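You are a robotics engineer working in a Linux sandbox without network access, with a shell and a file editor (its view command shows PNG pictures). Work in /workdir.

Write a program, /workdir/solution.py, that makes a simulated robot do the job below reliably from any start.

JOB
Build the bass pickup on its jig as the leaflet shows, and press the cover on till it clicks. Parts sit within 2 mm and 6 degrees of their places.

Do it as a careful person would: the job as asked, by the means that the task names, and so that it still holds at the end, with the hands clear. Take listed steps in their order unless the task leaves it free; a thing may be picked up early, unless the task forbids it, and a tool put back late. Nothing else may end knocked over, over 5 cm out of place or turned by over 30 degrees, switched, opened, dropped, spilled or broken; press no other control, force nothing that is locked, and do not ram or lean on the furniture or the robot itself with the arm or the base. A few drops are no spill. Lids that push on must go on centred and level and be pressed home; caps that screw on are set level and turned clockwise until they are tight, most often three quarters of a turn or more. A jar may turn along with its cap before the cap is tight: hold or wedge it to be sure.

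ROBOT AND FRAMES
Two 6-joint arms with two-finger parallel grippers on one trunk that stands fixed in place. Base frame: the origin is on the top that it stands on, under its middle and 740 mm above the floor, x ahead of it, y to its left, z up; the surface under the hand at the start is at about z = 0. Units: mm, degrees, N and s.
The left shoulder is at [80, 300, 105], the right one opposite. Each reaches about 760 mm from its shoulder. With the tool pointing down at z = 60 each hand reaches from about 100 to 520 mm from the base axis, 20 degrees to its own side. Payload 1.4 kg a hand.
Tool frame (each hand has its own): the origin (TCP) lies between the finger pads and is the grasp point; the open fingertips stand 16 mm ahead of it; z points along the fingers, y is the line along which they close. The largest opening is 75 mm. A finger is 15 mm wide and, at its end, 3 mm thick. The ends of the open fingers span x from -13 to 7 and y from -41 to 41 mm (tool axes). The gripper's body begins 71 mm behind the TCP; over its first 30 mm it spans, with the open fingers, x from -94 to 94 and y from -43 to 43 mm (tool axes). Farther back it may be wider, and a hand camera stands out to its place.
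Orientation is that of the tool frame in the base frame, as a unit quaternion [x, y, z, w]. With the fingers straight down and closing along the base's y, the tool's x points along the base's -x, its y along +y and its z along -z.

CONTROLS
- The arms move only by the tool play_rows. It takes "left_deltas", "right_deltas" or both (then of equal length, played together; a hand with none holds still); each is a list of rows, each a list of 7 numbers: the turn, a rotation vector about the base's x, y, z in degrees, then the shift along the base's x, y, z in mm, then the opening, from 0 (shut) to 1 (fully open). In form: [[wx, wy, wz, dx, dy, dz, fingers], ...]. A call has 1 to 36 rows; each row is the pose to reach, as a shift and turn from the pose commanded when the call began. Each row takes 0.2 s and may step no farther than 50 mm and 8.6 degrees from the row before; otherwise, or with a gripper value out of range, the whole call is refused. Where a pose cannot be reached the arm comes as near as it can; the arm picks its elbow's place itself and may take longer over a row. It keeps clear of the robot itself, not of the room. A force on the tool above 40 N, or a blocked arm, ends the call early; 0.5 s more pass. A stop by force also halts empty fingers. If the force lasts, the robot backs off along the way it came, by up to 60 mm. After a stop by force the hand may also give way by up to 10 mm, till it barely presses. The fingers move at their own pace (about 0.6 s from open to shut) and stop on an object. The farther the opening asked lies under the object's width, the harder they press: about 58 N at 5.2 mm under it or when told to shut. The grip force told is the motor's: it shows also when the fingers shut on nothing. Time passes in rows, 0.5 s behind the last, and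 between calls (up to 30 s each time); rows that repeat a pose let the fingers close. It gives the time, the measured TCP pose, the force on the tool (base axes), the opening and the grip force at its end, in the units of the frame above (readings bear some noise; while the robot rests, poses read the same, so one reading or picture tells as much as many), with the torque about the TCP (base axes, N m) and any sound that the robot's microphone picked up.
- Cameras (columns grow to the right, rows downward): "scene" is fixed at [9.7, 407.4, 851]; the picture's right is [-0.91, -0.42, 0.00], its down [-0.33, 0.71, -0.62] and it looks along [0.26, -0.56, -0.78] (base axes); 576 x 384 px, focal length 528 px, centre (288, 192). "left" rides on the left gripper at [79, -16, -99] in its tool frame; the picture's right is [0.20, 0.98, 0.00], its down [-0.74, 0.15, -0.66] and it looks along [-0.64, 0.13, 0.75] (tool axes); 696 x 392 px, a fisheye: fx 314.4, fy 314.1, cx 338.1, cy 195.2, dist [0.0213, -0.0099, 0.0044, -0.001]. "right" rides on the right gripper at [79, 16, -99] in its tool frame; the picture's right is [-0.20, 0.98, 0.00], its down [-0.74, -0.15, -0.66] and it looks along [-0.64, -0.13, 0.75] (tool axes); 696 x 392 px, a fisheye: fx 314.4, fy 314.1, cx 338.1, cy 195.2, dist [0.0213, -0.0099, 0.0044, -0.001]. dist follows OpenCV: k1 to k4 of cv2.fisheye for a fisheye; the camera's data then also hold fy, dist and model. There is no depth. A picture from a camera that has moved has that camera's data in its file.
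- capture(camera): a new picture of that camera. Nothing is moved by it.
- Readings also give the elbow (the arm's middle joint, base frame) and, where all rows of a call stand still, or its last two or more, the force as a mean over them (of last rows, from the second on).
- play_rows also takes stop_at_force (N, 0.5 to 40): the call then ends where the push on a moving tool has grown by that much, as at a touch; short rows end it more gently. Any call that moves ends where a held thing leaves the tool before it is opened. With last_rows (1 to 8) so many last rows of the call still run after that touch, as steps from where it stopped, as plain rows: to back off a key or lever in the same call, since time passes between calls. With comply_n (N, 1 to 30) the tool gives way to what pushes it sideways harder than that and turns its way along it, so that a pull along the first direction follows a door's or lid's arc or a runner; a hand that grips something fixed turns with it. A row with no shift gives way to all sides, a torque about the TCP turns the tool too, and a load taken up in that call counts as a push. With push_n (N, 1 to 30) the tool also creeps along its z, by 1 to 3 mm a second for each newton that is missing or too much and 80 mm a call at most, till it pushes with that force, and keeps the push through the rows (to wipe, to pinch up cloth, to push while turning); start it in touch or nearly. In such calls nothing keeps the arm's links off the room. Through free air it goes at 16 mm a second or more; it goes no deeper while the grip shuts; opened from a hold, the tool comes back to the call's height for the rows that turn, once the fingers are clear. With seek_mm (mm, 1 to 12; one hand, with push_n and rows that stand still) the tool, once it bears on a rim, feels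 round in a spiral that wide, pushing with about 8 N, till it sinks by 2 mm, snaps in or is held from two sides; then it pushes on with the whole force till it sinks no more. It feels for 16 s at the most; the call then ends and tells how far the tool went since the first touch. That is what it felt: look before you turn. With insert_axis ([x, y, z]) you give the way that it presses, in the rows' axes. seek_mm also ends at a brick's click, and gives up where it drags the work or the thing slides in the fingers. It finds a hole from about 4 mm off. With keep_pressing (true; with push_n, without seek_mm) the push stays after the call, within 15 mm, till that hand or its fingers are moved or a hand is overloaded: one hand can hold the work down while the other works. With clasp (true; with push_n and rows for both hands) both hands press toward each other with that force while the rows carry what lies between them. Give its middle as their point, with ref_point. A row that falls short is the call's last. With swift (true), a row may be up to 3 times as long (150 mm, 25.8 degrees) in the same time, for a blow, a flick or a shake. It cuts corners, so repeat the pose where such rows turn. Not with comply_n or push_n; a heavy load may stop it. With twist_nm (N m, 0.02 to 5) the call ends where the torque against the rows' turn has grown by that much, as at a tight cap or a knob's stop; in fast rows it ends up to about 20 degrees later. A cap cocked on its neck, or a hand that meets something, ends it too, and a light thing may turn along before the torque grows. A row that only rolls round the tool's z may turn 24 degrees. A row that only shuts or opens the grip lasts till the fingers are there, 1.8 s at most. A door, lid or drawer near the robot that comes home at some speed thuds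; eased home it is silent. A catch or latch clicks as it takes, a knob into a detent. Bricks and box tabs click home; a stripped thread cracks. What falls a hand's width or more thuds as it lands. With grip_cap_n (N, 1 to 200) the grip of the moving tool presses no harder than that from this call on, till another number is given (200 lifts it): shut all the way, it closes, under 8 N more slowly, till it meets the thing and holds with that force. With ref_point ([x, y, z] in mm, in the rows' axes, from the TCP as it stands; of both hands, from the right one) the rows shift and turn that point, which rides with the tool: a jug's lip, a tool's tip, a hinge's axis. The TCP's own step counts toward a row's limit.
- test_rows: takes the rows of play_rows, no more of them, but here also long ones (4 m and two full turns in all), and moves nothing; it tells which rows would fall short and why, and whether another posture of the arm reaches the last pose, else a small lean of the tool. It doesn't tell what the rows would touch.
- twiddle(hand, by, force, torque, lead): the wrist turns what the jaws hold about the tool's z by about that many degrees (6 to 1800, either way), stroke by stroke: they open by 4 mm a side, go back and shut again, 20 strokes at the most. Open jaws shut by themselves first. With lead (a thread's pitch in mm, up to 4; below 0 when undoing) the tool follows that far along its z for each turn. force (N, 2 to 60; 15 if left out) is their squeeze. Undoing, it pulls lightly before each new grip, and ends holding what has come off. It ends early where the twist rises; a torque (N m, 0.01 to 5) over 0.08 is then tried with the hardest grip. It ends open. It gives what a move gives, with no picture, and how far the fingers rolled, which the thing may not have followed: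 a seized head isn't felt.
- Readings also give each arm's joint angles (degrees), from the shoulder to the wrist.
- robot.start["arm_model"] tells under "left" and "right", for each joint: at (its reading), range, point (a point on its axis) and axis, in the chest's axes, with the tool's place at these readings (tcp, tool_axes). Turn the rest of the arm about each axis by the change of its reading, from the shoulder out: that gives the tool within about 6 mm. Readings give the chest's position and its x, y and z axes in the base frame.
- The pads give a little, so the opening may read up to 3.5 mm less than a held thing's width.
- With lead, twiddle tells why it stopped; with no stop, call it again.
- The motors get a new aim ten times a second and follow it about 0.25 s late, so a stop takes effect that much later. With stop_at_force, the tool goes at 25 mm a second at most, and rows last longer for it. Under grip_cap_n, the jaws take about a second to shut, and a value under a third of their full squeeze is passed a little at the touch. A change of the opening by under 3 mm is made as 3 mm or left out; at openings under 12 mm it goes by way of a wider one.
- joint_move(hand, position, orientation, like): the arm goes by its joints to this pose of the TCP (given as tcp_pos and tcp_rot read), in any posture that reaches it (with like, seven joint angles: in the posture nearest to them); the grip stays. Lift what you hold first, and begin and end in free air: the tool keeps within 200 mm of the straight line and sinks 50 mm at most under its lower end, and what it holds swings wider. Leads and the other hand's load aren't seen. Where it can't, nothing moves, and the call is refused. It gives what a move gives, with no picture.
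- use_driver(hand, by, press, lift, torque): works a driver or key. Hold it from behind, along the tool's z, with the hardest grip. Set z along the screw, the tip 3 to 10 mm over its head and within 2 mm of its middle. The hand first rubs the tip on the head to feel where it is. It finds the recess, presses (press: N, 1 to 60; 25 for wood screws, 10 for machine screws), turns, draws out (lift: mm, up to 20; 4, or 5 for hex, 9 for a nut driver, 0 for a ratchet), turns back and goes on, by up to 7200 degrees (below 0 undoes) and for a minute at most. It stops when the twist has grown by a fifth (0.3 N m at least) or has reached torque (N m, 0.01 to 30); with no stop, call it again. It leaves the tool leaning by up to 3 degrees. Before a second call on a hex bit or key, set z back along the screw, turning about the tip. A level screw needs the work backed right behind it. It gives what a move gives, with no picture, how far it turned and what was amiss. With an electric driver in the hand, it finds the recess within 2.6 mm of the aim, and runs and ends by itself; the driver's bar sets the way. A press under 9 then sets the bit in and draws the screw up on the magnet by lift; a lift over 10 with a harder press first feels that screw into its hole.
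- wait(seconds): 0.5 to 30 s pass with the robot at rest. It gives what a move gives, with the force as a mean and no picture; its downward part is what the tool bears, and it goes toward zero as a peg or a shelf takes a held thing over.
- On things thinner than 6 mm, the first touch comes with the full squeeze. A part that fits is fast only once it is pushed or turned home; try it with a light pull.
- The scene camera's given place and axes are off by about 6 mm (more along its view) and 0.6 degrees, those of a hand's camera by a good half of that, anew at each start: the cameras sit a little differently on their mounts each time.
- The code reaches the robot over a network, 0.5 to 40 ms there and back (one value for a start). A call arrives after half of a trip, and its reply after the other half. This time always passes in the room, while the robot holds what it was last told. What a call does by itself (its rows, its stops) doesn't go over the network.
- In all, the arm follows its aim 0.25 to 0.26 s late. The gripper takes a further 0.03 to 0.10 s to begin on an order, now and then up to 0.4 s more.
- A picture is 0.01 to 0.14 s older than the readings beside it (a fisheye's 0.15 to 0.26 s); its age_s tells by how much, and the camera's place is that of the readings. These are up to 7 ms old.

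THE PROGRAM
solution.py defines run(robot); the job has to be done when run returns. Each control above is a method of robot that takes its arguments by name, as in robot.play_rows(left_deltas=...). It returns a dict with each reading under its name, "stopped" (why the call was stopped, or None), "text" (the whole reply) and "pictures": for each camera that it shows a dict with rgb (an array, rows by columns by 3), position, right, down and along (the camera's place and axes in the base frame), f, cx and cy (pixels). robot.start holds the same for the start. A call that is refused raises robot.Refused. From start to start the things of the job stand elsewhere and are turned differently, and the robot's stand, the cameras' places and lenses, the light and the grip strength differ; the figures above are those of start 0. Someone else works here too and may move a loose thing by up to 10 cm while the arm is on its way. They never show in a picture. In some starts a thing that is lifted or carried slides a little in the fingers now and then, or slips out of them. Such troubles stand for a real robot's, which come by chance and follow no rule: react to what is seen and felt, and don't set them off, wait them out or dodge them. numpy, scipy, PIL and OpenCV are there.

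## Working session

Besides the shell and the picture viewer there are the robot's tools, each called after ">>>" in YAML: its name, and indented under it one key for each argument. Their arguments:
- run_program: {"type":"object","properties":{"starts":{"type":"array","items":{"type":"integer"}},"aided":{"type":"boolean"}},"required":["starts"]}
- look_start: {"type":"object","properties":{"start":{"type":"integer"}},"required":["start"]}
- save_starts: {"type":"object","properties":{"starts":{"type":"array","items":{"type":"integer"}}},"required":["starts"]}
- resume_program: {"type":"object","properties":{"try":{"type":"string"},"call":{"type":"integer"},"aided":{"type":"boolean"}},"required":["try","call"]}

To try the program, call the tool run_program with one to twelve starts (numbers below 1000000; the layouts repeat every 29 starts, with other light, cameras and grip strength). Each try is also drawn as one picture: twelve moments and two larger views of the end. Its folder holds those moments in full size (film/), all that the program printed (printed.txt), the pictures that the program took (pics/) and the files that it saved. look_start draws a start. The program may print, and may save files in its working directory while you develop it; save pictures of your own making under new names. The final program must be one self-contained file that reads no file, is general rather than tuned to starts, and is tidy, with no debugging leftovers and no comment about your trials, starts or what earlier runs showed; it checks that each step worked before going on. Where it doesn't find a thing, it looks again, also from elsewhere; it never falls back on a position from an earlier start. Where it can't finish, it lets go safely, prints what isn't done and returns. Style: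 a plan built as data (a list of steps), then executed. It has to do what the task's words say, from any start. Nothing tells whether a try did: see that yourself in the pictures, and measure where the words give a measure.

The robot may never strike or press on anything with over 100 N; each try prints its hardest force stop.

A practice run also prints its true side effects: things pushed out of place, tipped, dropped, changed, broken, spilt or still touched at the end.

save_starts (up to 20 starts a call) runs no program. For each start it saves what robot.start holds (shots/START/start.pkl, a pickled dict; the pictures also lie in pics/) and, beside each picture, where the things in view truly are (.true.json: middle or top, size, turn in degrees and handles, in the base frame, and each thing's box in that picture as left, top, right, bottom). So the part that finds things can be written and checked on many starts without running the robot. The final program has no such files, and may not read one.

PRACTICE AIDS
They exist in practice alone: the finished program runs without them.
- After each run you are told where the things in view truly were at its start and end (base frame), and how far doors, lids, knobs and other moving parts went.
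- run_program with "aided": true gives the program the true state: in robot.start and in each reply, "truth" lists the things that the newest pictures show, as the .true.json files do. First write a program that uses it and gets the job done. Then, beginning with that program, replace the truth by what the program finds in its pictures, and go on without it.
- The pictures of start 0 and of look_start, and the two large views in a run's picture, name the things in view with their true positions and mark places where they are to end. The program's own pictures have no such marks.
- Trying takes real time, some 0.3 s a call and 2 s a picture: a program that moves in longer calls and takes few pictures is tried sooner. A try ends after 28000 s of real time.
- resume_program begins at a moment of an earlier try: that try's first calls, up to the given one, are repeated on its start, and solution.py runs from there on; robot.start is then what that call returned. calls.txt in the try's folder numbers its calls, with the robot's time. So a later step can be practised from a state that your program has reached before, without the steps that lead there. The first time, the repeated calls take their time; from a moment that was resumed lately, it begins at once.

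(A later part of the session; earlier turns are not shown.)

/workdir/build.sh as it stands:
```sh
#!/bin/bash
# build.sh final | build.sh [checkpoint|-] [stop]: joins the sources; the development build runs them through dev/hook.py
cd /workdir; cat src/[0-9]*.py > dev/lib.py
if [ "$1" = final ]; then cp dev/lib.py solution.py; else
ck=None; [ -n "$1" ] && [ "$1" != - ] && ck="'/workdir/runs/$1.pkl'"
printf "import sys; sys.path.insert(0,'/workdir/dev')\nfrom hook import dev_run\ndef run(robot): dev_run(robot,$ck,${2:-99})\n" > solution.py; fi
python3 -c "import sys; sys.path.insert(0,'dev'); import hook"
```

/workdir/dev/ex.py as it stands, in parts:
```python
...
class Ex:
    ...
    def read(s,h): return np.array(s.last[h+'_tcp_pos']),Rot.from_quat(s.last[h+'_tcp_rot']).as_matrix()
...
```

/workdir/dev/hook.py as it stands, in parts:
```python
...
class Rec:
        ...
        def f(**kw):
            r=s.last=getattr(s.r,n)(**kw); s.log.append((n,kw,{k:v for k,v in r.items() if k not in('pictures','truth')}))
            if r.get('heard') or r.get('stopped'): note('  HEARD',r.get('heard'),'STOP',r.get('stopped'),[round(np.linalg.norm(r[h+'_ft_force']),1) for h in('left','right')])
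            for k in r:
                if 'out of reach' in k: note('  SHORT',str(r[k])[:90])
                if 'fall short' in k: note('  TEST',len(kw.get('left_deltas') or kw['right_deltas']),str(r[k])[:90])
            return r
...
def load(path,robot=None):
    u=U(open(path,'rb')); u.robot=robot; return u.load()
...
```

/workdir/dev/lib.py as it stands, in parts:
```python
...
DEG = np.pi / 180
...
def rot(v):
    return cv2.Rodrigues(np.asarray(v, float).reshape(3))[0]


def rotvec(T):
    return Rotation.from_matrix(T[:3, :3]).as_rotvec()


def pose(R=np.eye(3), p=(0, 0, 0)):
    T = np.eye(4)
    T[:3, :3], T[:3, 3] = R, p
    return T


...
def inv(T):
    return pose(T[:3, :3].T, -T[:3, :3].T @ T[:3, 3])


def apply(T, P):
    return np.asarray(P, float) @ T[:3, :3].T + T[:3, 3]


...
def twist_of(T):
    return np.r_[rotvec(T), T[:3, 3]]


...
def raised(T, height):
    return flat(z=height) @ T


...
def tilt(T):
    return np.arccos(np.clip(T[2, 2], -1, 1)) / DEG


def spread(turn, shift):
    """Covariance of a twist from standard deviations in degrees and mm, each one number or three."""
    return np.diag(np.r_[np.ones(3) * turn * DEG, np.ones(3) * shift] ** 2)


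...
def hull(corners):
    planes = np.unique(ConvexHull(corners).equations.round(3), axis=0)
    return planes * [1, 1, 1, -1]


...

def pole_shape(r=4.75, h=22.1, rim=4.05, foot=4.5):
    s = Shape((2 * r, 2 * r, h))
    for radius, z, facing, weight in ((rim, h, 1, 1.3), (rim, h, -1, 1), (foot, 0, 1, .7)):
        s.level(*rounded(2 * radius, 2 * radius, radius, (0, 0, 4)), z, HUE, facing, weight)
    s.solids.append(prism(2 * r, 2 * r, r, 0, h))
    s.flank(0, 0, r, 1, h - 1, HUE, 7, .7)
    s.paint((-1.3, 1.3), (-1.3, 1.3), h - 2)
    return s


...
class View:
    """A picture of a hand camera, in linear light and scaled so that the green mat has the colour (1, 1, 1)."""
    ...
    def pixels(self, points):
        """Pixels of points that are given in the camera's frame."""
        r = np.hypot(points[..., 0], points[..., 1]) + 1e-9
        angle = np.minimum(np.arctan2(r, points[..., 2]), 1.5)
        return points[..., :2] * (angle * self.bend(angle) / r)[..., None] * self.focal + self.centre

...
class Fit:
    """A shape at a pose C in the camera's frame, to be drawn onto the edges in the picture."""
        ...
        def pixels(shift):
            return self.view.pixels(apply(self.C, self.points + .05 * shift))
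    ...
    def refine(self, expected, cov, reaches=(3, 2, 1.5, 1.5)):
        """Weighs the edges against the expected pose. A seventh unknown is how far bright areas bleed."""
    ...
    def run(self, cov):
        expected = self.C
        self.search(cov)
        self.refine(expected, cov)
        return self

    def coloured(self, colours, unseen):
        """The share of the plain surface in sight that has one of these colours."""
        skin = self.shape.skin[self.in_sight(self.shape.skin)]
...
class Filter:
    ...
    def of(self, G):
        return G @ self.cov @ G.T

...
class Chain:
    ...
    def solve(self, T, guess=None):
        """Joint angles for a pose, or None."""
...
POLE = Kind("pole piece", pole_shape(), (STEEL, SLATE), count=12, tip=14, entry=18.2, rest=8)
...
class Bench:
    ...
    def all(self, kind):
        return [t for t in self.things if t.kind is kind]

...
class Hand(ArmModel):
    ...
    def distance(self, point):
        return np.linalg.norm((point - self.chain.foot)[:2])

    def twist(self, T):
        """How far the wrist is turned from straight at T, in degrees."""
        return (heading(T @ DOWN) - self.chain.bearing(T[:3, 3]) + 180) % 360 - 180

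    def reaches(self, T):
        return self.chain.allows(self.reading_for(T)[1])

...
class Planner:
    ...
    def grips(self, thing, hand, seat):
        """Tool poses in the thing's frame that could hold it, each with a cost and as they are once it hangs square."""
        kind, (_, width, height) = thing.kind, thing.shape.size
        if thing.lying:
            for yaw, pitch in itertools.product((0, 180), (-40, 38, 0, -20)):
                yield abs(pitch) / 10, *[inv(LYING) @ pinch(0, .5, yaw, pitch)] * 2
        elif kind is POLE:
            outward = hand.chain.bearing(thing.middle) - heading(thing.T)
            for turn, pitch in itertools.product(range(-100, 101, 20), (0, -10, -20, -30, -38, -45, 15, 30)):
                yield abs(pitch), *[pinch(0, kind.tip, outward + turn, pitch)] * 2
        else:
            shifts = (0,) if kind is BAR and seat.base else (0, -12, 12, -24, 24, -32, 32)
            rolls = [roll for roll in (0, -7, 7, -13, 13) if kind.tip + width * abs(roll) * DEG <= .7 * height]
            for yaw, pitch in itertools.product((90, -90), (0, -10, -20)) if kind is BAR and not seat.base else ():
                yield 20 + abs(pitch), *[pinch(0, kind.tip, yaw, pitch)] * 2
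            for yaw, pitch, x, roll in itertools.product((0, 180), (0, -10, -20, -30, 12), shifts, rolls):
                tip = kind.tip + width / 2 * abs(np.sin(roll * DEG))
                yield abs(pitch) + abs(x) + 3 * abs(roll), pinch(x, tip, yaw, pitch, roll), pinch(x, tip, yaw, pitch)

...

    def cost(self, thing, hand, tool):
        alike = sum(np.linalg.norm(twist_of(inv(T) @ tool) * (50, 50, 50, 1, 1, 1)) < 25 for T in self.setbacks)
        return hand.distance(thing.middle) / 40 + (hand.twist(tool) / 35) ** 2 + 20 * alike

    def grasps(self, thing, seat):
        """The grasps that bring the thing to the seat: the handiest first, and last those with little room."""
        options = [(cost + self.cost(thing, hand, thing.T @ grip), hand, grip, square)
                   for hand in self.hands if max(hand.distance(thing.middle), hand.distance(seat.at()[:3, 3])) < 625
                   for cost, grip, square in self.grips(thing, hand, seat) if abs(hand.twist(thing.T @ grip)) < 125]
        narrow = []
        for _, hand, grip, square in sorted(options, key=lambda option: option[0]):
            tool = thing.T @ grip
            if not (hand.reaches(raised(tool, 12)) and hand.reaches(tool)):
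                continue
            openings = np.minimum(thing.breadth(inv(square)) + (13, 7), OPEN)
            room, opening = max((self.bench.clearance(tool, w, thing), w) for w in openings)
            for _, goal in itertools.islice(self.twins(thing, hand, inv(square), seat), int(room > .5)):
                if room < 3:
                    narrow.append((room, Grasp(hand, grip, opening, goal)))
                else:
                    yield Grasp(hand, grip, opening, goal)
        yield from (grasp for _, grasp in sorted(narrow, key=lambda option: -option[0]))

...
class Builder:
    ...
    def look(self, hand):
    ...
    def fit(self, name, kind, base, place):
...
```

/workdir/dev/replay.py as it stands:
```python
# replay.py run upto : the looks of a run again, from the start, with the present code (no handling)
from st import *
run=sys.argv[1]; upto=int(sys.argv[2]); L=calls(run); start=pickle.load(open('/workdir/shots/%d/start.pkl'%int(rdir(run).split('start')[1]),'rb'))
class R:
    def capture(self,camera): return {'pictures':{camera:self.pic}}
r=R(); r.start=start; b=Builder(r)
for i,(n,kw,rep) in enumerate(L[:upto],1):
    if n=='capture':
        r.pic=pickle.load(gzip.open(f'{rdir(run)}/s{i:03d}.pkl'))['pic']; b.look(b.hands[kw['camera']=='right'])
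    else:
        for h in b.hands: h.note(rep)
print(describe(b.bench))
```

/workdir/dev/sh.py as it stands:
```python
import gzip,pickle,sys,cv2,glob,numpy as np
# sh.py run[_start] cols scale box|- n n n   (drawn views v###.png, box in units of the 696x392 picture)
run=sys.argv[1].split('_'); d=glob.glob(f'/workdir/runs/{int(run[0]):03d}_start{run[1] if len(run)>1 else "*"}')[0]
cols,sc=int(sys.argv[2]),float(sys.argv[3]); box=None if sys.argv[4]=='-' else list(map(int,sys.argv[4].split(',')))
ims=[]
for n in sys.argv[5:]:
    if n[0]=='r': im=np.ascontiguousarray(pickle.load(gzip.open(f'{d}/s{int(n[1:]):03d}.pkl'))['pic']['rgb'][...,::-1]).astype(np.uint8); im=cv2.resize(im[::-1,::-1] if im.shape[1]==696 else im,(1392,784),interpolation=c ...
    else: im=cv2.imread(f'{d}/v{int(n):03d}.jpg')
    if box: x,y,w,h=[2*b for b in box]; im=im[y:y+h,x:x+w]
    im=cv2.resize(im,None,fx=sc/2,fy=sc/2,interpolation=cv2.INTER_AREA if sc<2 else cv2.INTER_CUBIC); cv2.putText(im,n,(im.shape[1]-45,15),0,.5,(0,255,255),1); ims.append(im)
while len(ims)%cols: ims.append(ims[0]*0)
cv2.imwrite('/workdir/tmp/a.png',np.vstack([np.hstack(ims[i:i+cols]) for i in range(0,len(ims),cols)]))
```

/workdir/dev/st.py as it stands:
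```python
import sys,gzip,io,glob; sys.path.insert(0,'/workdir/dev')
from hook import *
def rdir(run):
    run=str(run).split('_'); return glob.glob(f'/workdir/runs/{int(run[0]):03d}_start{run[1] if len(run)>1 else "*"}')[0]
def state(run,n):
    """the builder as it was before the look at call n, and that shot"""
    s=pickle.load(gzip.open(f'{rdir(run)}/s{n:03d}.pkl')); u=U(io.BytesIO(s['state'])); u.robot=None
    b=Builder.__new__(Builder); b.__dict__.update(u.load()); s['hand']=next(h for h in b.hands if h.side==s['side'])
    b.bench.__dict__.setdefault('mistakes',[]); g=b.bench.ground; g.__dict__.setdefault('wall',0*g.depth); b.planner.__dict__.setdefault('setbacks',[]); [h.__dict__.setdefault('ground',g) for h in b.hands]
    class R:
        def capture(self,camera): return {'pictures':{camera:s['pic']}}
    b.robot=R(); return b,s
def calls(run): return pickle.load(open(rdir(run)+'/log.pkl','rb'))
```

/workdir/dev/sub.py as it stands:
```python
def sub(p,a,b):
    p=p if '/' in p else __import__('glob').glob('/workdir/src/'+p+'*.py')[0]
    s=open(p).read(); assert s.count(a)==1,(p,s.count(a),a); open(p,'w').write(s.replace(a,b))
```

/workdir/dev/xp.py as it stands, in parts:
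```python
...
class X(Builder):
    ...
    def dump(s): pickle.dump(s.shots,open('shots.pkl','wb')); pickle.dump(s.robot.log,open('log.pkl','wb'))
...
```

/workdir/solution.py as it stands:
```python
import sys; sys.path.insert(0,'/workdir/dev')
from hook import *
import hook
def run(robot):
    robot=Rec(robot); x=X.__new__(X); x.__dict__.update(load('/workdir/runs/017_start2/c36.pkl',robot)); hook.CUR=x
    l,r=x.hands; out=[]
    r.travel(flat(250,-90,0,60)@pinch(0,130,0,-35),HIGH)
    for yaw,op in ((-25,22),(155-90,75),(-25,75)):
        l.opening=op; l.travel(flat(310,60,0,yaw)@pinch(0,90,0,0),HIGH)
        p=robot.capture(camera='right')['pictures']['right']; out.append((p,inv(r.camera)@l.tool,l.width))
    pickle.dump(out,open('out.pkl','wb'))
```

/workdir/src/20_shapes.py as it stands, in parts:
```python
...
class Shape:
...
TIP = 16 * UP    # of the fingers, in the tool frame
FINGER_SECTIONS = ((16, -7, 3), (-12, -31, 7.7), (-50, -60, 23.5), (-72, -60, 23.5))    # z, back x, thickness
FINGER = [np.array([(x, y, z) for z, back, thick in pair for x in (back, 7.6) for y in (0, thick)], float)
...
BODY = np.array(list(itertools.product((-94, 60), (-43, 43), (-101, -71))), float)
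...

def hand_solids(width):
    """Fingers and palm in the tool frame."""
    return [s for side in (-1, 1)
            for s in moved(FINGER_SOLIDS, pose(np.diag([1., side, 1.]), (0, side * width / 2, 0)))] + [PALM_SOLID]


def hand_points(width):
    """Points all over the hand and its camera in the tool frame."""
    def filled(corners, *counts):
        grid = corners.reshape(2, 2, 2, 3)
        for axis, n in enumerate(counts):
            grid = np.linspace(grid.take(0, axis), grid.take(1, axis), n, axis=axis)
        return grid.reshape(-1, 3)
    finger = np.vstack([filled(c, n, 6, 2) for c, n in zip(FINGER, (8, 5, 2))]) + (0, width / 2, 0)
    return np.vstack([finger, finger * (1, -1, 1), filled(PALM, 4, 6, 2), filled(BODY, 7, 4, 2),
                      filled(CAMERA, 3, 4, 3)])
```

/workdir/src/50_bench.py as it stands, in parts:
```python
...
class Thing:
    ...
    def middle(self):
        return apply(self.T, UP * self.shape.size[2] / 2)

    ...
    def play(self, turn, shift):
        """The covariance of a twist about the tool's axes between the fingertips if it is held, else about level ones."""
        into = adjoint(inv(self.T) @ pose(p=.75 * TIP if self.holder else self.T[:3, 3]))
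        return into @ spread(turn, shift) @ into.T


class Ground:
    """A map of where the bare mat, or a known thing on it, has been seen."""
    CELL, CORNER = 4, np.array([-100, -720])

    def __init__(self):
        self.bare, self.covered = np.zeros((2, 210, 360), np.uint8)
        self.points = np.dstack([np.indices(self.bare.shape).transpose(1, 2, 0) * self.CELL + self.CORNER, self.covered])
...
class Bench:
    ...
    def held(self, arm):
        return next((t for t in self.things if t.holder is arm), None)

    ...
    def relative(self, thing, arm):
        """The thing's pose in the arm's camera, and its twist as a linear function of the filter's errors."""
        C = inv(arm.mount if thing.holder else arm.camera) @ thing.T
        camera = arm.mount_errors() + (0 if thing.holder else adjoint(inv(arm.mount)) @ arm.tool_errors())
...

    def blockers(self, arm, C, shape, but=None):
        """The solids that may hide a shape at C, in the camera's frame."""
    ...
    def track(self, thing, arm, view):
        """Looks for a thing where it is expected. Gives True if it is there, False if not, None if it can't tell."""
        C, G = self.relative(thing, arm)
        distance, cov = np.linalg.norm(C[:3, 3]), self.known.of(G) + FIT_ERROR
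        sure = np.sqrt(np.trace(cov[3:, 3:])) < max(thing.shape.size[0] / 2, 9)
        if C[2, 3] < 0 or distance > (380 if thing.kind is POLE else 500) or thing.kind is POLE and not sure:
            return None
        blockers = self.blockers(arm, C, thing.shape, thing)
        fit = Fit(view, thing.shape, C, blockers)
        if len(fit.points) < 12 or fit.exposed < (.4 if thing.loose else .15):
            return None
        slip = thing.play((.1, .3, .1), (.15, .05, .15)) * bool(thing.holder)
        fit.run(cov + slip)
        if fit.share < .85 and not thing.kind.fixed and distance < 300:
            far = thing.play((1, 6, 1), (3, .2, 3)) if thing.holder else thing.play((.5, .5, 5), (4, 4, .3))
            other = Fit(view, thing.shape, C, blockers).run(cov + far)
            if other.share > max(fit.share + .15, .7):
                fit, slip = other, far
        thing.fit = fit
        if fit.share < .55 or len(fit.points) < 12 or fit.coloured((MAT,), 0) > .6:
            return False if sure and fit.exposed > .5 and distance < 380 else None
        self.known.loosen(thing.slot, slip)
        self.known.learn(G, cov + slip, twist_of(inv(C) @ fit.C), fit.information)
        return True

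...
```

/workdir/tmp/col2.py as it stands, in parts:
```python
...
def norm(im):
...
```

>>> resume_program:
  try: "017_start2"
  call: 36
  aided: true

```text
start 2: the program ran to its end; ended at 70 s after 7 calls; force stops 0; side effects: none; picture: runs/018_start2/film.png
truly, at the start (base frame, mm): brass base plate middle [179.0, 120.0, 19.0], turned 45.0 degrees; alnico bar middle [285.0, 197.0, 8.0], turned -81.0 degrees; wound coil middle [335.0, -4.0, 6.0], turned 95.0 degrees; wound coil middle [452.0, -30.0, 6.0], turned 79.0 degrees; pole piece middle [431.0, -295.0, 11.0], turned 164.0 degrees; pole piece middle [414.0, 56.0, 11.0], turned 173.0 degrees; pole piece middle [396.0, -276.0, 11.0], turned 176.0 degrees; pole piece middle [468.0, -151.0, 11.0], turned -56.0 degrees; pole piece middle [411.0, 10.0, 11.0], turned -145.0 degrees; pole piece middle [383.0, -157.0, 11.0], turned -1.0 degrees; pickup cover middle [373.0, 255.0, 11.0], turned 70.0 degrees; knurled post nut middle [408.0, -335.0, 5.0], turned 90.0 degrees; knurled post nut middle [348.0, -335.0, 5.0], turned 90.0 degrees; bridge bar middle [388.0, -395.0, 5.0], turned -90.0 degrees; brass saddle middle [268.0, -335.0, 8.0], turned -79.0 degrees; brass saddle middle [268.0, -395.0, 8.0], turned -94.0 degrees
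truly, at the end (base frame, mm): brass base plate middle [179.0, 120.0, 19.0], turned 45.0 degrees; alnico bar middle [285.0, 197.0, 8.0], turned -81.0 degrees; wound coil middle [335.0, -4.0, 6.0], turned 95.0 degrees; wound coil middle [452.0, -30.0, 6.0], turned 79.0 degrees; pole piece middle [141.0, -57.0, 11.0], turned 94.0 degrees; pole piece middle [431.0, -295.0, 11.0], turned 164.0 degrees; pole piece middle [414.0, 56.0, 11.0], turned 173.0 degrees; pole piece middle [396.0, -276.0, 11.0], turned 176.0 degrees; pole piece middle [468.0, -151.0, 11.0], turned -56.0 degrees; pole piece middle [411.0, 10.0, 11.0], turned -145.0 degrees; pole piece middle [383.0, -157.0, 11.0], turned -1.0 degrees; pickup cover middle [373.0, 255.0, 11.0], turned 70.0 degrees; pickup leaflet middle [594.0, -16.0, 133.0], turned -90.0 degrees; knurled post nut middle [408.0, -335.0, 5.0], turned 90.0 degrees; bridge bar middle [388.0, -395.0, 5.0], turned -90.0 degrees
```

```bash
cd /workdir/dev; cat > ../tmp/h.py <<'E'
import sys; sys.path.insert(0,'/workdir/dev')
from st import *
ims=[]
for p,C,w in pickle.load(open('/workdir/runs/018_start2/out.pkl','rb')):
    v=View(p); im=cv2.resize((255*(np.asarray(p['rgb'])/255)**.5).astype(np.uint8)[...,::-1].copy(),None,fx=3,fy=3,interpolation=2)
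    for k,c in [(f+(0,w/2,0),(0,255,255)) for f in FINGER]+[((f+(0,w/2,0))*(1,-1,1),(0,255,255)) for f in FINGER]+[(PALM,(255,255,0)),(BODY,(0,0,255)),(CAMERA,(255,0,255))]:
        for i in range(8):
            for b in (1,2,4):
                if i&b==0: cv2.polylines(im,[(3*v.pixels(apply(C,np.linspace(k[i],k[i|b],9)))+1).astype(np.int32)],False,c,1,16)
    c=3*v.pixels(apply(C,(0,0,-70))); x=int(np.clip(c[0]-400,0,3*696-800)); y=int(np.clip(c[1]-400,0,3*392-800))
    ims.append(cv2.resize(im[y:y+800,x:x+800][::-1,::-1],(520,520),interpolation=3)); print(inv(C)[:3,3].round())
cv2.imwrite('/workdir/tmp/a.png',np.hstack(ims))
E
python3 ../tmp/h.py
```

```text
[  18. -293.  -77.]
[289.  13. -79.]
[  20. -291.  -76.]
```

View /workdir/tmp/a.png

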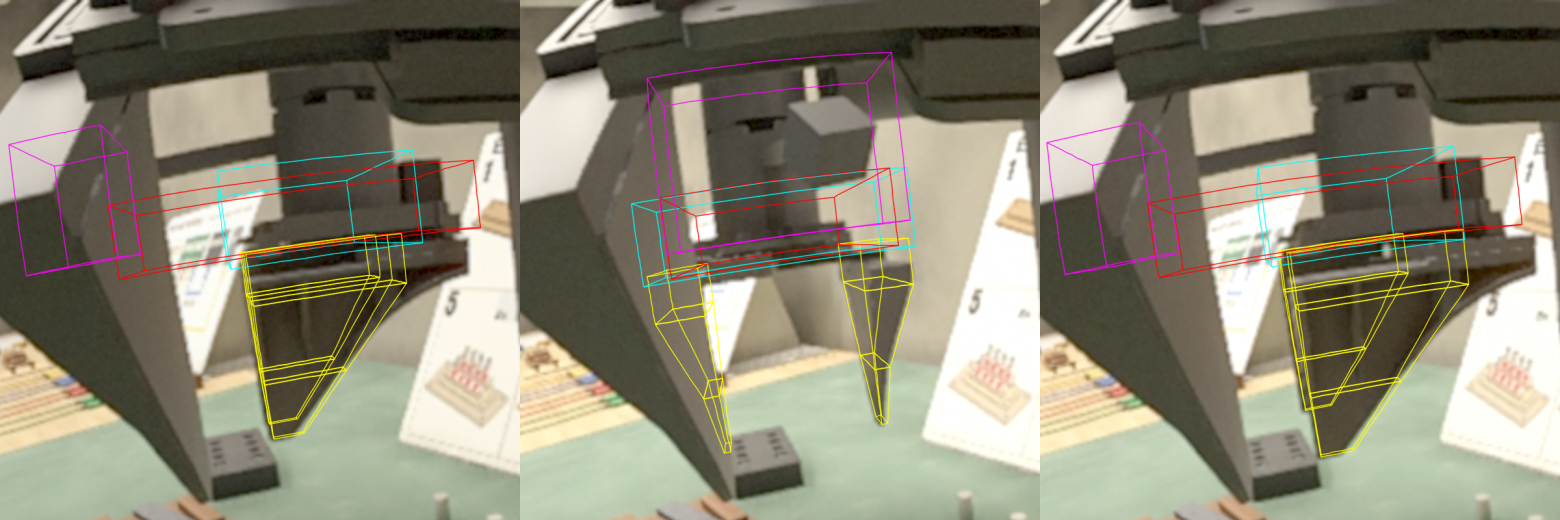

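```bash
cd /workdir; cat > tmp/e.py <<'E'
import sys; sys.path.insert(0,'dev')
from sub import sub
a=open('src/20_shapes.py').read()
i=a.index('FINGER_SECTIONS ='); j=a.index('def hand_solids')
a=a[:i]+'''FINGER_SECTIONS = ((16, -7, 3), (-12, -33, 7.7), (-38, -57, 18.5), (-50, -90, 23.5), (-72, -90, 23.5))    # z, heel, thickness
FINGER = [np.array([(x, y, z) for z, heel, thick in pair for x in (heel, 7.6) for y in (0, thick)], float)
          for pair in itertools.pairwise(FINGER_SECTIONS)]
PALM = np.array(list(itertools.product((-90, 15), (-43, 43), (-105, -68))), float)
CAMERA = apply(pose(rot((0, -40 * DEG, 0)), (87, 0, -109)), list(itertools.product((-16, 16), (-33, 33), (-16, 16))))
FINGER_SOLIDS, PALM_SOLID = [hull(c) for c in FINGER], hull(PALM)


'''+a[j:]
open('src/20_shapes.py','w').write(a)
sub('20','zip(FINGER, (8, 5, 2))','zip(FINGER, (8, 4, 3, 2))')
sub('20','''filled(PALM, 4, 6, 2), filled(BODY, 7, 4, 2),
                      filled(CAMERA, 3, 4, 3)])''','''filled(PALM, 5, 5, 2), filled(CAMERA, 3, 4, 3)])''')
sub('70','(-40, 38, 0, -20)','(-46, -40, 30, 0, -20)')
sub('70','''    def cost(self, thing, hand, tool):
        alike = sum(np.linalg.norm(twist_of(inv(T) @ tool) * (50, 50, 50, 1, 1, 1)) < 25 for T in self.setbacks)
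        return hand.distance(thing.middle) / 40 + (hand.twist(tool) / 35) ** 2 + 20 * alike
''','''    def cost(self, thing, hand, tool):
        """Is infinite for a wrist that is turned too far, and for a grasp like two that came to nothing."""
        alike = sum(np.linalg.norm(twist_of(inv(T) @ tool) * (60, 60, 60, 1, 1, 1)) < 16 for T in self.setbacks)
        if alike > 1 or abs(hand.twist(tool)) > 125:
            return np.inf
        return hand.distance(thing.middle) / 40 + (hand.twist(tool) / 35) ** 2 + 20 * alike
''')
sub('70','''self.grips(thing, hand, seat) if abs(hand.twist(thing.T @ grip)) < 125]''','''self.grips(thing, hand, seat)]''')
sub('70','''        for _, hand, grip, square in sorted(options, key=lambda option: option[0]):
            tool = thing.T @ grip
            if not (hand.reaches(raised(tool, 12)) and hand.reaches(tool)):''','''        for cost, hand, grip, square in sorted(options, key=lambda option: option[0]):
            tool = thing.T @ grip
            if not (cost < np.inf and hand.reaches(raised(tool, 12)) and hand.reaches(tool)):''')
E
python3 tmp/e.py; ./build.sh; cd dev; python3 - <<'E'
from st import *
for n in (232,244,263,446):
    b,s=state('17_17',n); h=s['hand']; t=min(b.bench.all(POLE),key=lambda t:np.linalg.norm(t.middle-(126,267,11)))
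    v=View(s['pic']); h.mounts.append(inv(h.read)@v.given)
    C,G=b.bench.relative(t,h); cov=b.bench.known.of(G); f=Fit(v,t.shape,C,b.bench.blockers(h,C,t.shape,t))
    print(n,inv(C)[:3,3].round(),np.sqrt(np.diag(cov))[3:].round(1),len(f.points),f.exposed,b.bench.track(t,h,v),t.fit and t.fit.share)
E
```

```text
232 [-15. -15. 192.] [0.5 0.4 0.5] 8 1.0 None None
244 [ -4. -21. 192.] [0.5 0.5 0.5] 9 1.0 None None
263 [ -7. -21. 192.] [0.5 0.5 0.5] 9 1.0 None None
446 [-16. -16. 192.] [0.4 0.4 0.4] 9 1.0 None None
```

```bash
cd /workdir; python3 - <<'E'
import sys; sys.path.insert(0,'dev')
from sub import sub
sub('20','((rim, h, 1, 1.3), (rim, h, -1, 1), (foot, 0, 1, .7))','((rim, h, 0, 1.15), (foot, 0, 1, .7))')
E
./build.sh; cd dev; grep -E 'TAKE|held|PUT|PRINT|RECOV|SHORT|TEST|look|lower|SEAT' ../runs/017_start11/dev.txt | awk '$1>405 && $1<552' | cut -c1-190 | sed 's/ra[0-9]* //;s/st[0-9]* //' | head -40; grep -E 'TAKE|held|PUT|PRINT|RECOV|SHORT|TEST|look|lower|SEAT' ../runs/017_start8/dev.txt | awk '$1>400 && $1<430' | cut -c1-150
```

```text
409   look l 0.8s co93 po100 po95 po100
412   look l 0.4s co92 po97 *po54? po97 ji95 po63
412   held w 8.1 [-0.2  0.5 -0.3  0.3  0.2  0.2]
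413 PUT pole piece on coil
415   look l 0.3s co98 co100 *po59 ba97 ji88 po83 co100
419   lower [0 0] -0.5,-0.1,28.1/2 -0.6,-0.5,24.4/1 -0.4,0.4,22.6/2 F 0.3
420   look l 0.4s co98 co100 *po59 ba93 ji93 po74 co100
427   lower [0 0] -0.2,-0.2,19.7/1 -0.1,0.2,18.5/1 -0.1,0.2,17.1/1 -0.2,0.0,14.9/3 -0.2,-0.2,10.9/2 -0.3,-0.2,7.3/2 -0.2,-0.2,3.9/2 F 1.2
431   look l 0.3s co99 co100 ba95 ji94 po89 co100
431   SEATED True 0.93 [-0.   0.   0.9 -0.  -0.  -0. ] [([314.0, 228.0, 34.0], -28.0, 0)]
433 TAKE pole piece [240. 144.  11.] t0 left r238 grip [ 0.  0. 30.] [  0.   0. -61.] 22.5
435   look l 0.6s co100 po95 po84 ba89 ji98 po63 co99
445   look l 0.6s co100 po92 po84 ba80 ji98 co100
449   look l 0.5s co100 po95 *po91 ba75 ji95 co100
449   held w 8.1 [ 0.7 -1.2  0.3 -5.  -3.3 -0.4]
450 PUT pole piece on coil
452   look l 0.4s co99 co100 *po76 ba95 ji90 po90 co99
455   lower [0 0] 0.1,-0.1,24.9/1 0.0,-0.2,22.4/1 F 0.3
456   look l 0.3s co99 co100 *po92 ba86 ji91 po90 co98
464   lower [0 0] -0.5,0.4,18.3/-0 -0.1,0.2,18.3/0 -0.1,0.3,18.4/2 -0.2,0.1,17.8/3 -0.2,0.2,17.3/4 -0.1,0.3,17.2/5 -0.5,0.4,17.2/7 0.1,0.7,16.8/10 F 6.3
470   lower [0 0] 0.1,-0.8,29.2/1 1.1,0.2,27.3/2 0.9,0.4,25.1/2 0.9,0.3,22.5/2 F 0.6
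471   look l 0.4s co99 co100 *po73 ba97 ji91 po90 co100
482   lower [0 0] 0.8,0.6,20.7/2 0.3,-0.3,19.4/2 -0.3,-0.7,18.4/2 -0.2,-0.7,18.4/3 -0.3,-0.6,18.5/3 -0.6,-0.3,18.5/5 -0.6,-0.4,18.2/6 -0.5,0.0,18.2/7 -0.3,0.1,17.8/8 -0.2,0.3,17.8/10 -0.1,0.
488   lower [1 0] 1.1,-0.4,28.8/0 1.2,-0.1,27.5/1 1.1,-0.3,25.5/2 1.4,0.3,23.1/2 F -0.3
489   look l 0.4s co99 co100 *po84 ba95 ji90 po80 co100
498   lower [1 0] 1.2,0.6,20.1/1 0.9,0.9,19.7/2 0.9,0.7,19.7/2 0.9,0.3,19.4/4 1.0,0.0,19.3/5 1.1,0.2,19.4/6 1.3,0.1,19.1/8 1.2,0.2,18.8/9 1.2,0.5,18.9/11 F 7.1
503   lower [-1  0] -0.9,-0.9,27.6/0 -0.7,-0.0,25.8/1 -0.7,0.1,23.7/1 F 1.0
504   look l 0.4s co99 co100 *po84 ba95 ji91 po80 co100
513   lower [-1  0] -0.5,0.4,22.1/2 -0.9,0.4,20.0/1 -1.0,0.2,19.8/3 -0.9,0.3,18.5/3 -0.8,0.4,18.1/4 -0.9,0.3,18.0/5 -0.8,0.7,17.9/7 -0.8,0.6,17.8/8 -0.8,0.7,18.0/10 F 4.8
519   lower [0 1] -0.1,1.0,30.1/2 0.6,1.8,28.5/3 0.3,0.7,24.8/1 0.5,0.7,22.8/2 F 0.9
520   look l 0.4s co99 co100 ba97 ji91 po83 co100
531   lower [0 1] 0.6,0.3,20.4/1 0.6,0.3,20.4/1 0.6,0.5,20.3/2 0.1,1.1,18.2/-0 0.1,1.0,18.0/1 -0.1,1.2,17.6/2 -0.4,1.3,17.6/4 -0.4,2.0,14.7/2 -0.5,2.0,13.8/5 -0.4,2.3,13.3/8 -0.1,3.1,13.3/11
537   lower [ 0 -1] -0.3,-2.1,29.0/-1 -0.1,-1.6,28.0/1 0.4,-0.0,26.8/2 1.2,-0.9,24.1/1 F 0.1
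538   look l 0.4s co99 co100 ba97 ji93 po83 co100
549   lower [ 0 -1] 0.6,-1.1,21.4/1 0.6,-1.1,19.9/1 0.6,-1.7,19.2/2 0.5,-1.7,18.9/2 0.3,-1.5,19.0/3 0.3,-1.3,19.0/4 0.2,-1.3,18.8/5 0.3,-0.9,18.9/7 0.3,-1.2,18.5/8 0.3,-0.8,18.3/9 0.2,-0.9,1
550 PRINT Trying again: the pole piece doesn't go in.
550 RECOVER
551 PUT pole piece on [236.  56.]
402   lower [0 0] 0.5,0.1,21.5/2 0.4,-0.2,19.5/2 0.4,-0.2,17.9/2 0.0,0.1,16.6/2 0.1,0.3,13.8/2 0.1,0.4,10.3/2 0.0,-0.2,6.7/2 0.0,-0.3,4.5/4 F 2.9
406   look l 0.6s ji91 ra100 co98 co100 co100 st97 ba97
406   SEATED True 0.87 [-0.   0.1 -0.6 -0.1 -0.1 -0. ] [([293.0, 279.0, 34.0], -79.0, 0)]
408 TAKE pole piece [ 97. 155.  11.] t0 left r149 grip [ 0.  0. 30.] [  -0.   -0. -130.] 22.5
410   look l 0.5s ji97 ra100 co83 co100 co100 po86 po92 po98 ba79
416   SHORT row 1 (row 1: the arm would meet the robot's body; short by 4.0 mm and 0.0 degrees)
417   SHORT row 1 (row 1: the arm would meet the robot's body; short by 4.0 mm and 0.0 degrees)
418   SHORT row 1 (row 1: the arm would meet the robot's body; short by 4.0 mm and 0.0 degrees)
419   look l 0.4s ji96 ra100 co100 co100 po90 po97 po100 ba77
420   SHORT row 1 (row 1: the arm would meet the robot's body; short by 3.0 mm and 0.0 degrees)
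421   SHORT row 1 (row 1: the arm would meet the robot's body; short by 4.0 mm and 0.0 degrees)
422   SHORT row 1 (row 1: the arm would meet the robot's body; short by 4.0 mm and 0.0 degrees)
422 PRINT Trying again: the fingers don't get round the pole piece.
422 RECOVER
425   look l 0.7s ji97 ra100 co95 co100 co100 po90 po95 ba81
427 TAKE pole piece [ 97. 155.  11.] t0 left r149 grip [ 0.  0. 30.] [ -0.  -0. -90.] 22.5
429   look l 0.6s ji98 ra100 co100 co100 po85 po92 st70 ba88
```

```bash
cd /workdir/dev; python3 sh.py 17_11 6 2.2 310,160,110,110 445 449 452 456 471 489 r445 r449 r452 r456 r520 r538; python3 - <<'E'
from st import *
for n in (449,452,456,471,489,504,520,538):
    b,s=state('17_11',n); h=s['hand']; b.look(h); t=b.bench.held(h); T=t.T
    ax=-T[:3,2]; tr=[x for x in s['truth'] if 'pole' in x['name'] and x['centre'][2]>45]
    print(n,t.middle.round(1),'pitch',np.degrees(np.arctan2(ax[0],ax[2])).round(1),'roll',np.degrees(np.arctan2(ax[1],ax[2])).round(1),'world tilt',round(tilt(h.tool@T),1),[x['tilt'] for x in tr],h.width, round(tilt(h.tool@DOWN),1))
E
```

```text
449 [ 0.5 -0.1 18.9] pitch 0.2 roll 0.1 world tilt 0.4 [] 8.1 0.4
452 [-0.7  0.3 19.1] pitch -7.5 roll 0.9 world tilt 2.2 [6] 8.1 5.4
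456 [-0.8  0.3 19.2] pitch -7.5 roll 1.1 world tilt 0.3 [8] 8.1 7.5
471 [-0.3  0.2 17.9] pitch -8.0 roll 1.2 world tilt 1.2 [7] 8.1 6.9
489 [-0.1  0.2 17.6] pitch -8.6 roll 1.2 world tilt 1.4 [8] 8.1 7.3
504 [-0.5  0.2 18.2] pitch -8.9 roll 1.3 world tilt 0.7 [9] 8.1 8.3
520 [-0.4  0.1 18. ] pitch -9.1 roll 1.3 world tilt 0.6 [9] 8.1 8.5
538 [-0.1  0.1 18.2] pitch -8.1 roll 1.1 world tilt 0.3 [9] 8.1 8.6
```

View /workdir/tmp/a.png

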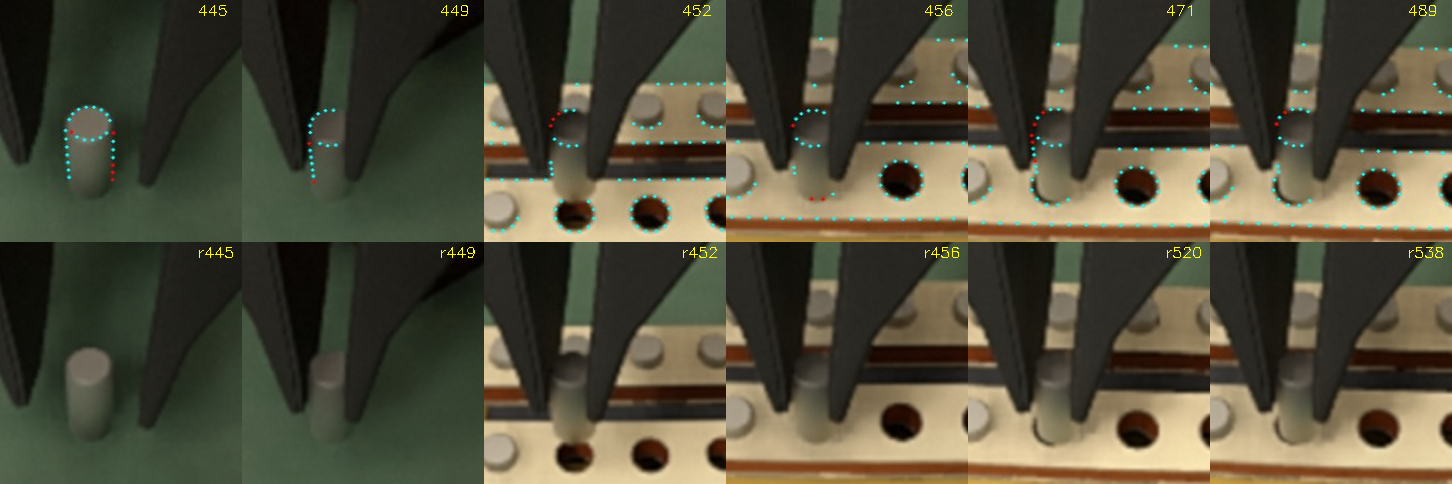

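```bash
cd /workdir/dev; cat > hs.py <<'E'
# hs.py runs: held things: estimate (present code, from the saved state) against truth
from st import *
from multiprocessing import Pool
def one(a):
    run,n=a; b,s=state(run,n); h=s['hand']; t=b.bench.held(h)
    if not t: return None
    T0=t.T.copy(); v=View(s['pic']); h.mounts.append(inv(h.read)@v.given); C,G=b.bench.relative(t,h); seen=b.bench.track(t,h,v)
    W=h.tool@t.T; m=apply(h.tool,t.middle); ref=[x for x in s['truth'] if t.kind.name[-4:] in x['name'] and 'leaf' not in x['name'] and 'bridge' not in x['name']]
    x=min(ref,key=lambda x:np.linalg.norm(x['centre']-m),default=None)
    if x is not None and np.linalg.norm(x['centre']-m)>30: x=None
    d=t.T[:3,3]-T0[:3,3]; r=rotvec(t.T@inv(T0))/DEG
    return run,n,t.kind.name[:4],seen,t.fit and t.fit.share,t.fit and len(t.fit.points),d,r,tilt(W),m[2],x and x['tilt'],x and x['centre'][2]
if __name__=='__main__':
  jobs=[]
  for r in sys.argv[1:]:
    for d in sorted(glob.glob(f'/workdir/runs/{int(r):03d}_start*')):
        jobs+=[(f"{r}_{d.split('start')[1]}",int(l.split()[0])) for l in open(d+'/dev.txt') if 'look' in l and '*' in l]
  R=[r for r in Pool(2).map(one,jobs) if r]; pickle.dump(R,open('/workdir/tmp/hs.pkl','wb'))
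  for k in sorted({r[2] for r in R}): print(k,len([r for r in R if r[2]==k]),np.percentile([r[4] or 0 for r in R if r[2]==k],[5,25,50,75]).round(2))
  for r in R:
    if np.abs(r[7]).max()>2.5 or np.linalg.norm(r[6])>1.3: print(r[0],r[1],r[2],f'{r[4]:.2f}/{r[5]}',r[6].round(1),r[7].round(),f'tilt {r[8]:.0f}/{r[10]} z {r[9]:.0f}/{r[11]}')
E
python3 hs.py 15 17 2>&1 | cut -c1-120 | tail -50
```

```text
bar 41 [0.75 0.83 0.86 0.91]
base 33 [0.66 0.75 0.81 0.85]
coil 66 [0.84 0.88 0.9  0.93]
cove 83 [0.62 0.69 0.75 0.8 ]
pole 218 [0.55 0.75 0.85 0.92]
15_11 411 pole 0.88/18 [-2.8  0.1 -1.5] [-0. -6. -0.] tilt 6/0 z 35/35.0
15_17 122 coil 0.93/96 [-0.1 -0.2  1.3] [ 0. -2. -0.] tilt 3/5 z 62/60.0
15_17 160 coil 0.88/95 [ 0.1 -0.1  3.9] [ 0. -0. -0.] tilt 1/1 z 61/61.0
15_20 328 pole 0.92/13 [ 1.5  0.3 -1. ] [-1.  2. -1.] tilt 2/1 z 57/56.0
15_6 251 pole 0.84/17 [-0.1  0.1  0.1] [  0.  -0. -11.] tilt 0/0 z 58/58.0
15_8 88 base 0.84/175 [ 0.1 -0.   1.1] [0. 3. 0.] tilt 3/3 z 46/53.0
15_8 127 bar 0.91/38 [-0.1 -0.1  2.2] [ 0. -1. -0.] tilt 2/2 z 46/46.0
15_8 266 pole 0.77/13 [ 4.8 -0.1  9.8] [-1. -6.  0.] tilt 6/1 z 62/73.0
17_11 54 base 0.76/148 [1.6 0.  0.5] [-0. -1. -1.] tilt 5/5 z 26/33.0
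17_11 636 pole 0.74/13 [-8.9 -0.  -2.8] [-1. -1. -1.] tilt 1/1 z 59/56.0
17_11 786 cove 0.73/144 [-1.   0.1  2.4] [-0. -3.  0.] tilt 4/4 z 69/69.0
17_17 357 pole 0.93/19 [-0.  -0.   0.1] [-5. -0. 21.] tilt 0/2 z 72/73.0
17_17 360 pole 0.93/19 [-0.1 -0.2  0.1] [ 2. -0. -5.] tilt 0/1 z 58/58.0
17_2 451 pole 1.00/13 [6.3 0.4 7.5] [ 1. -2. -0.] tilt 2/0 z 67/75.0
17_2 454 pole 0.88/18 [-0.1  0.9  6. ] [ -0. -18.   3.] tilt 18/0 z 50/56.0
17_8 475 pole 1.00/13 [-0.2  0.1 -1. ] [-0. -4.  1.] tilt 4/1 z 28/27.0
17_8 482 pole 0.92/13 [-0.4 -0.1 -0. ] [ 0. -1. -3.] tilt 1/6 z 57/54.0
17_8 587 cove 0.79/152 [-0.2 -0.1  0.9] [ 0. -3. -0.] tilt 2/2 z 26/25.0
```

```bash
cd /workdir; cat > tmp/e.py <<'E'
import sys; sys.path.insert(0,'dev')
from sub import sub
sub('30','''        self.refine(expected, cov)
        return self
''','''        self.refine(expected, cov)
        twist = twist_of(inv(expected) @ self.C)
        self.share *= twist @ np.linalg.solve(cov, twist) < 40
        return self
''')
sub('50','''            far = thing.play((1, 6, 1), (3, .2, 3)) if thing.holder else thing.play((.5, .5, 5), (4, 4, .3))
''','''            far = thing.slide() if thing.holder else thing.play((.5, .5, 5), (4, 4, .3))
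''')
sub('50','''        return into @ spread(turn, shift) @ into.T

''','''        return into @ spread(turn, shift) @ into.T

    def slide(self):
        """The covariance of a slide in the fingers, which goes mostly downward."""
        down = np.r_[0, 0, 0, (self.holder.tool @ self.T)[2, :3]]
        share = .3 if self.kind is POLE else 1
        return self.play((1, 5, 1), (2, .2, 2)) * share ** 2 + np.outer(down, down) * 2 ** 2

''')
sub('20','def pole_shape(r=4.75, h=22.1, rim=4.05, foot=4.5):','def pole_shape(r=4.75, h=22.1, rim=4.05, bevel=.6):')
sub('20','(foot, 0, 1, .7))','(r, bevel, 1, .5))')
E
python3 tmp/e.py; ./build.sh; cd dev; python3 hs.py 15 17 2>&1 | cut -c1-120 | tail -50
```

```text
bar 41 [0.75 0.81 0.86 0.91]
base 33 [0.66 0.75 0.81 0.85]
coil 66 [0.84 0.88 0.9  0.93]
cove 83 [0.62 0.69 0.75 0.8 ]
pole 218 [0.6  0.75 0.86 0.93]
15_11 411 pole 1.00/20 [-0.7 -0.  -1.7] [-0. -2. -0.] tilt 1/0 z 35/35.0
15_17 122 coil 0.94/94 [-0.7 -0.1  2.4] [ 0. -4. -0.] tilt 4/5 z 60/60.0
15_17 160 coil 0.89/93 [ 0.1 -0.1  3.8] [ 0. -0. -0.] tilt 1/1 z 61/61.0
15_6 251 pole 0.87/23 [-0.1  0.1  0.1] [  0.  -0. -11.] tilt 0/0 z 58/58.0
15_8 88 base 0.86/172 [ 0.1 -0.   1.1] [0. 3. 0.] tilt 3/3 z 46/53.0
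15_8 231 pole 0.86/18 [ 1.3 -0.2 -0.5] [0. 2. 0.] tilt 2/5 z 71/70.0
15_8 236 pole 0.96/18 [ 1.3 -0.3 -0.9] [0. 1. 0.] tilt 1/6 z 57/54.0
17_11 54 base 0.76/148 [1.6 0.  0.5] [-0. -1. -1.] tilt 5/5 z 26/33.0
17_11 452 pole 0.79/18 [ 2.2 -0.2 -1. ] [ 1.  3. -7.] tilt 3/6 z 74/73.0
17_11 456 pole 0.93/18 [ 3.1 -0.6 -2. ] [ 1.  4. -6.] tilt 4/8 z 59/55.0
17_11 471 pole 0.72/23 [ 1.3 -0.2  0. ] [ 1.  3. -2.] tilt 3/7 z 56/55.0
17_11 786 cove 0.73/145 [-1.   0.1  2.4] [-0. -3.  0.] tilt 4/4 z 69/69.0
17_17 357 pole 0.93/23 [-0.1 -0.1  0.1] [-5. -0. 18.] tilt 0/2 z 72/73.0
17_17 360 pole 0.93/23 [-0.2 -0.2  0.1] [ 2. -0. -6.] tilt 0/1 z 58/58.0
17_2 451 pole 0.73/19 [-0.8 -0.1 -1.7] [-0. -1. -1.] tilt 1/0 z 76/75.0
17_2 454 pole 0.80/19 [-0.8 -0.3 -1.8] [ 0. -1.  0.] tilt 1/0 z 58/56.0
17_8 478 pole 0.86/18 [ 1.7 -0.2 -1.4] [-0.  2.  5.] tilt 2/6 z 69/66.0
17_8 482 pole 0.93/18 [ 1.6 -0.5 -1.4] [1. 2. 0.] tilt 2/6 z 58/54.0
17_8 587 cove 0.79/152 [-0.2 -0.1  0.9] [ 0. -3. -0.] tilt 2/2 z 26/25.0
```

```bash
cd /workdir/dev; for s in 2 6 17 20 11 8; do python3 replay.py 17_$s 36 | tr ';' '\n' | grep pole | sed 's/ pole  //; s/\.[0-9]* y[-0-9]* t0//' | tr '\n' ' '; echo; done
```

```text
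402,8,11 h8 405,54,11 h5 131,-58,11 h6 55,-79,11 h3 373,-159,11 h5 386,-277,11 h7 420,-297,11 h6 458,-153,11 h4 
167,64,11 h7 209,-5,11 h8 229,104,11 h6 262,61,20 h6 123,3,11 h6 427,-229,11 h6 475,-247,11 h4 320,-149,11 h6 
386,98,11 h8 21,103,11 h3 127,158,11 h4 111,27,11 h7 296,-21,11 h7 387,-9,11 h6 
364,350,11 h6 151,307,11 h1 190,358,11 h3 258,321,20 h4 267,150,11 h5 113,203,11 h2 116,123,11 h3 65,62,11 h3 
420,170,11 h4 431,278,11 h6 168,69,11 h5 222,231,11 h3 235,142,11 h5 258,193,11 h4 323,110,4.7 y-92 t90 h4 455,207,11 h3 
157,143,11 h5 177,184,11 h5 200,334,11 h3 97,156,11 h3 43,92,11 h2 235,227,20 h3 135,24,11 h7 281,-20,11 h7 
```

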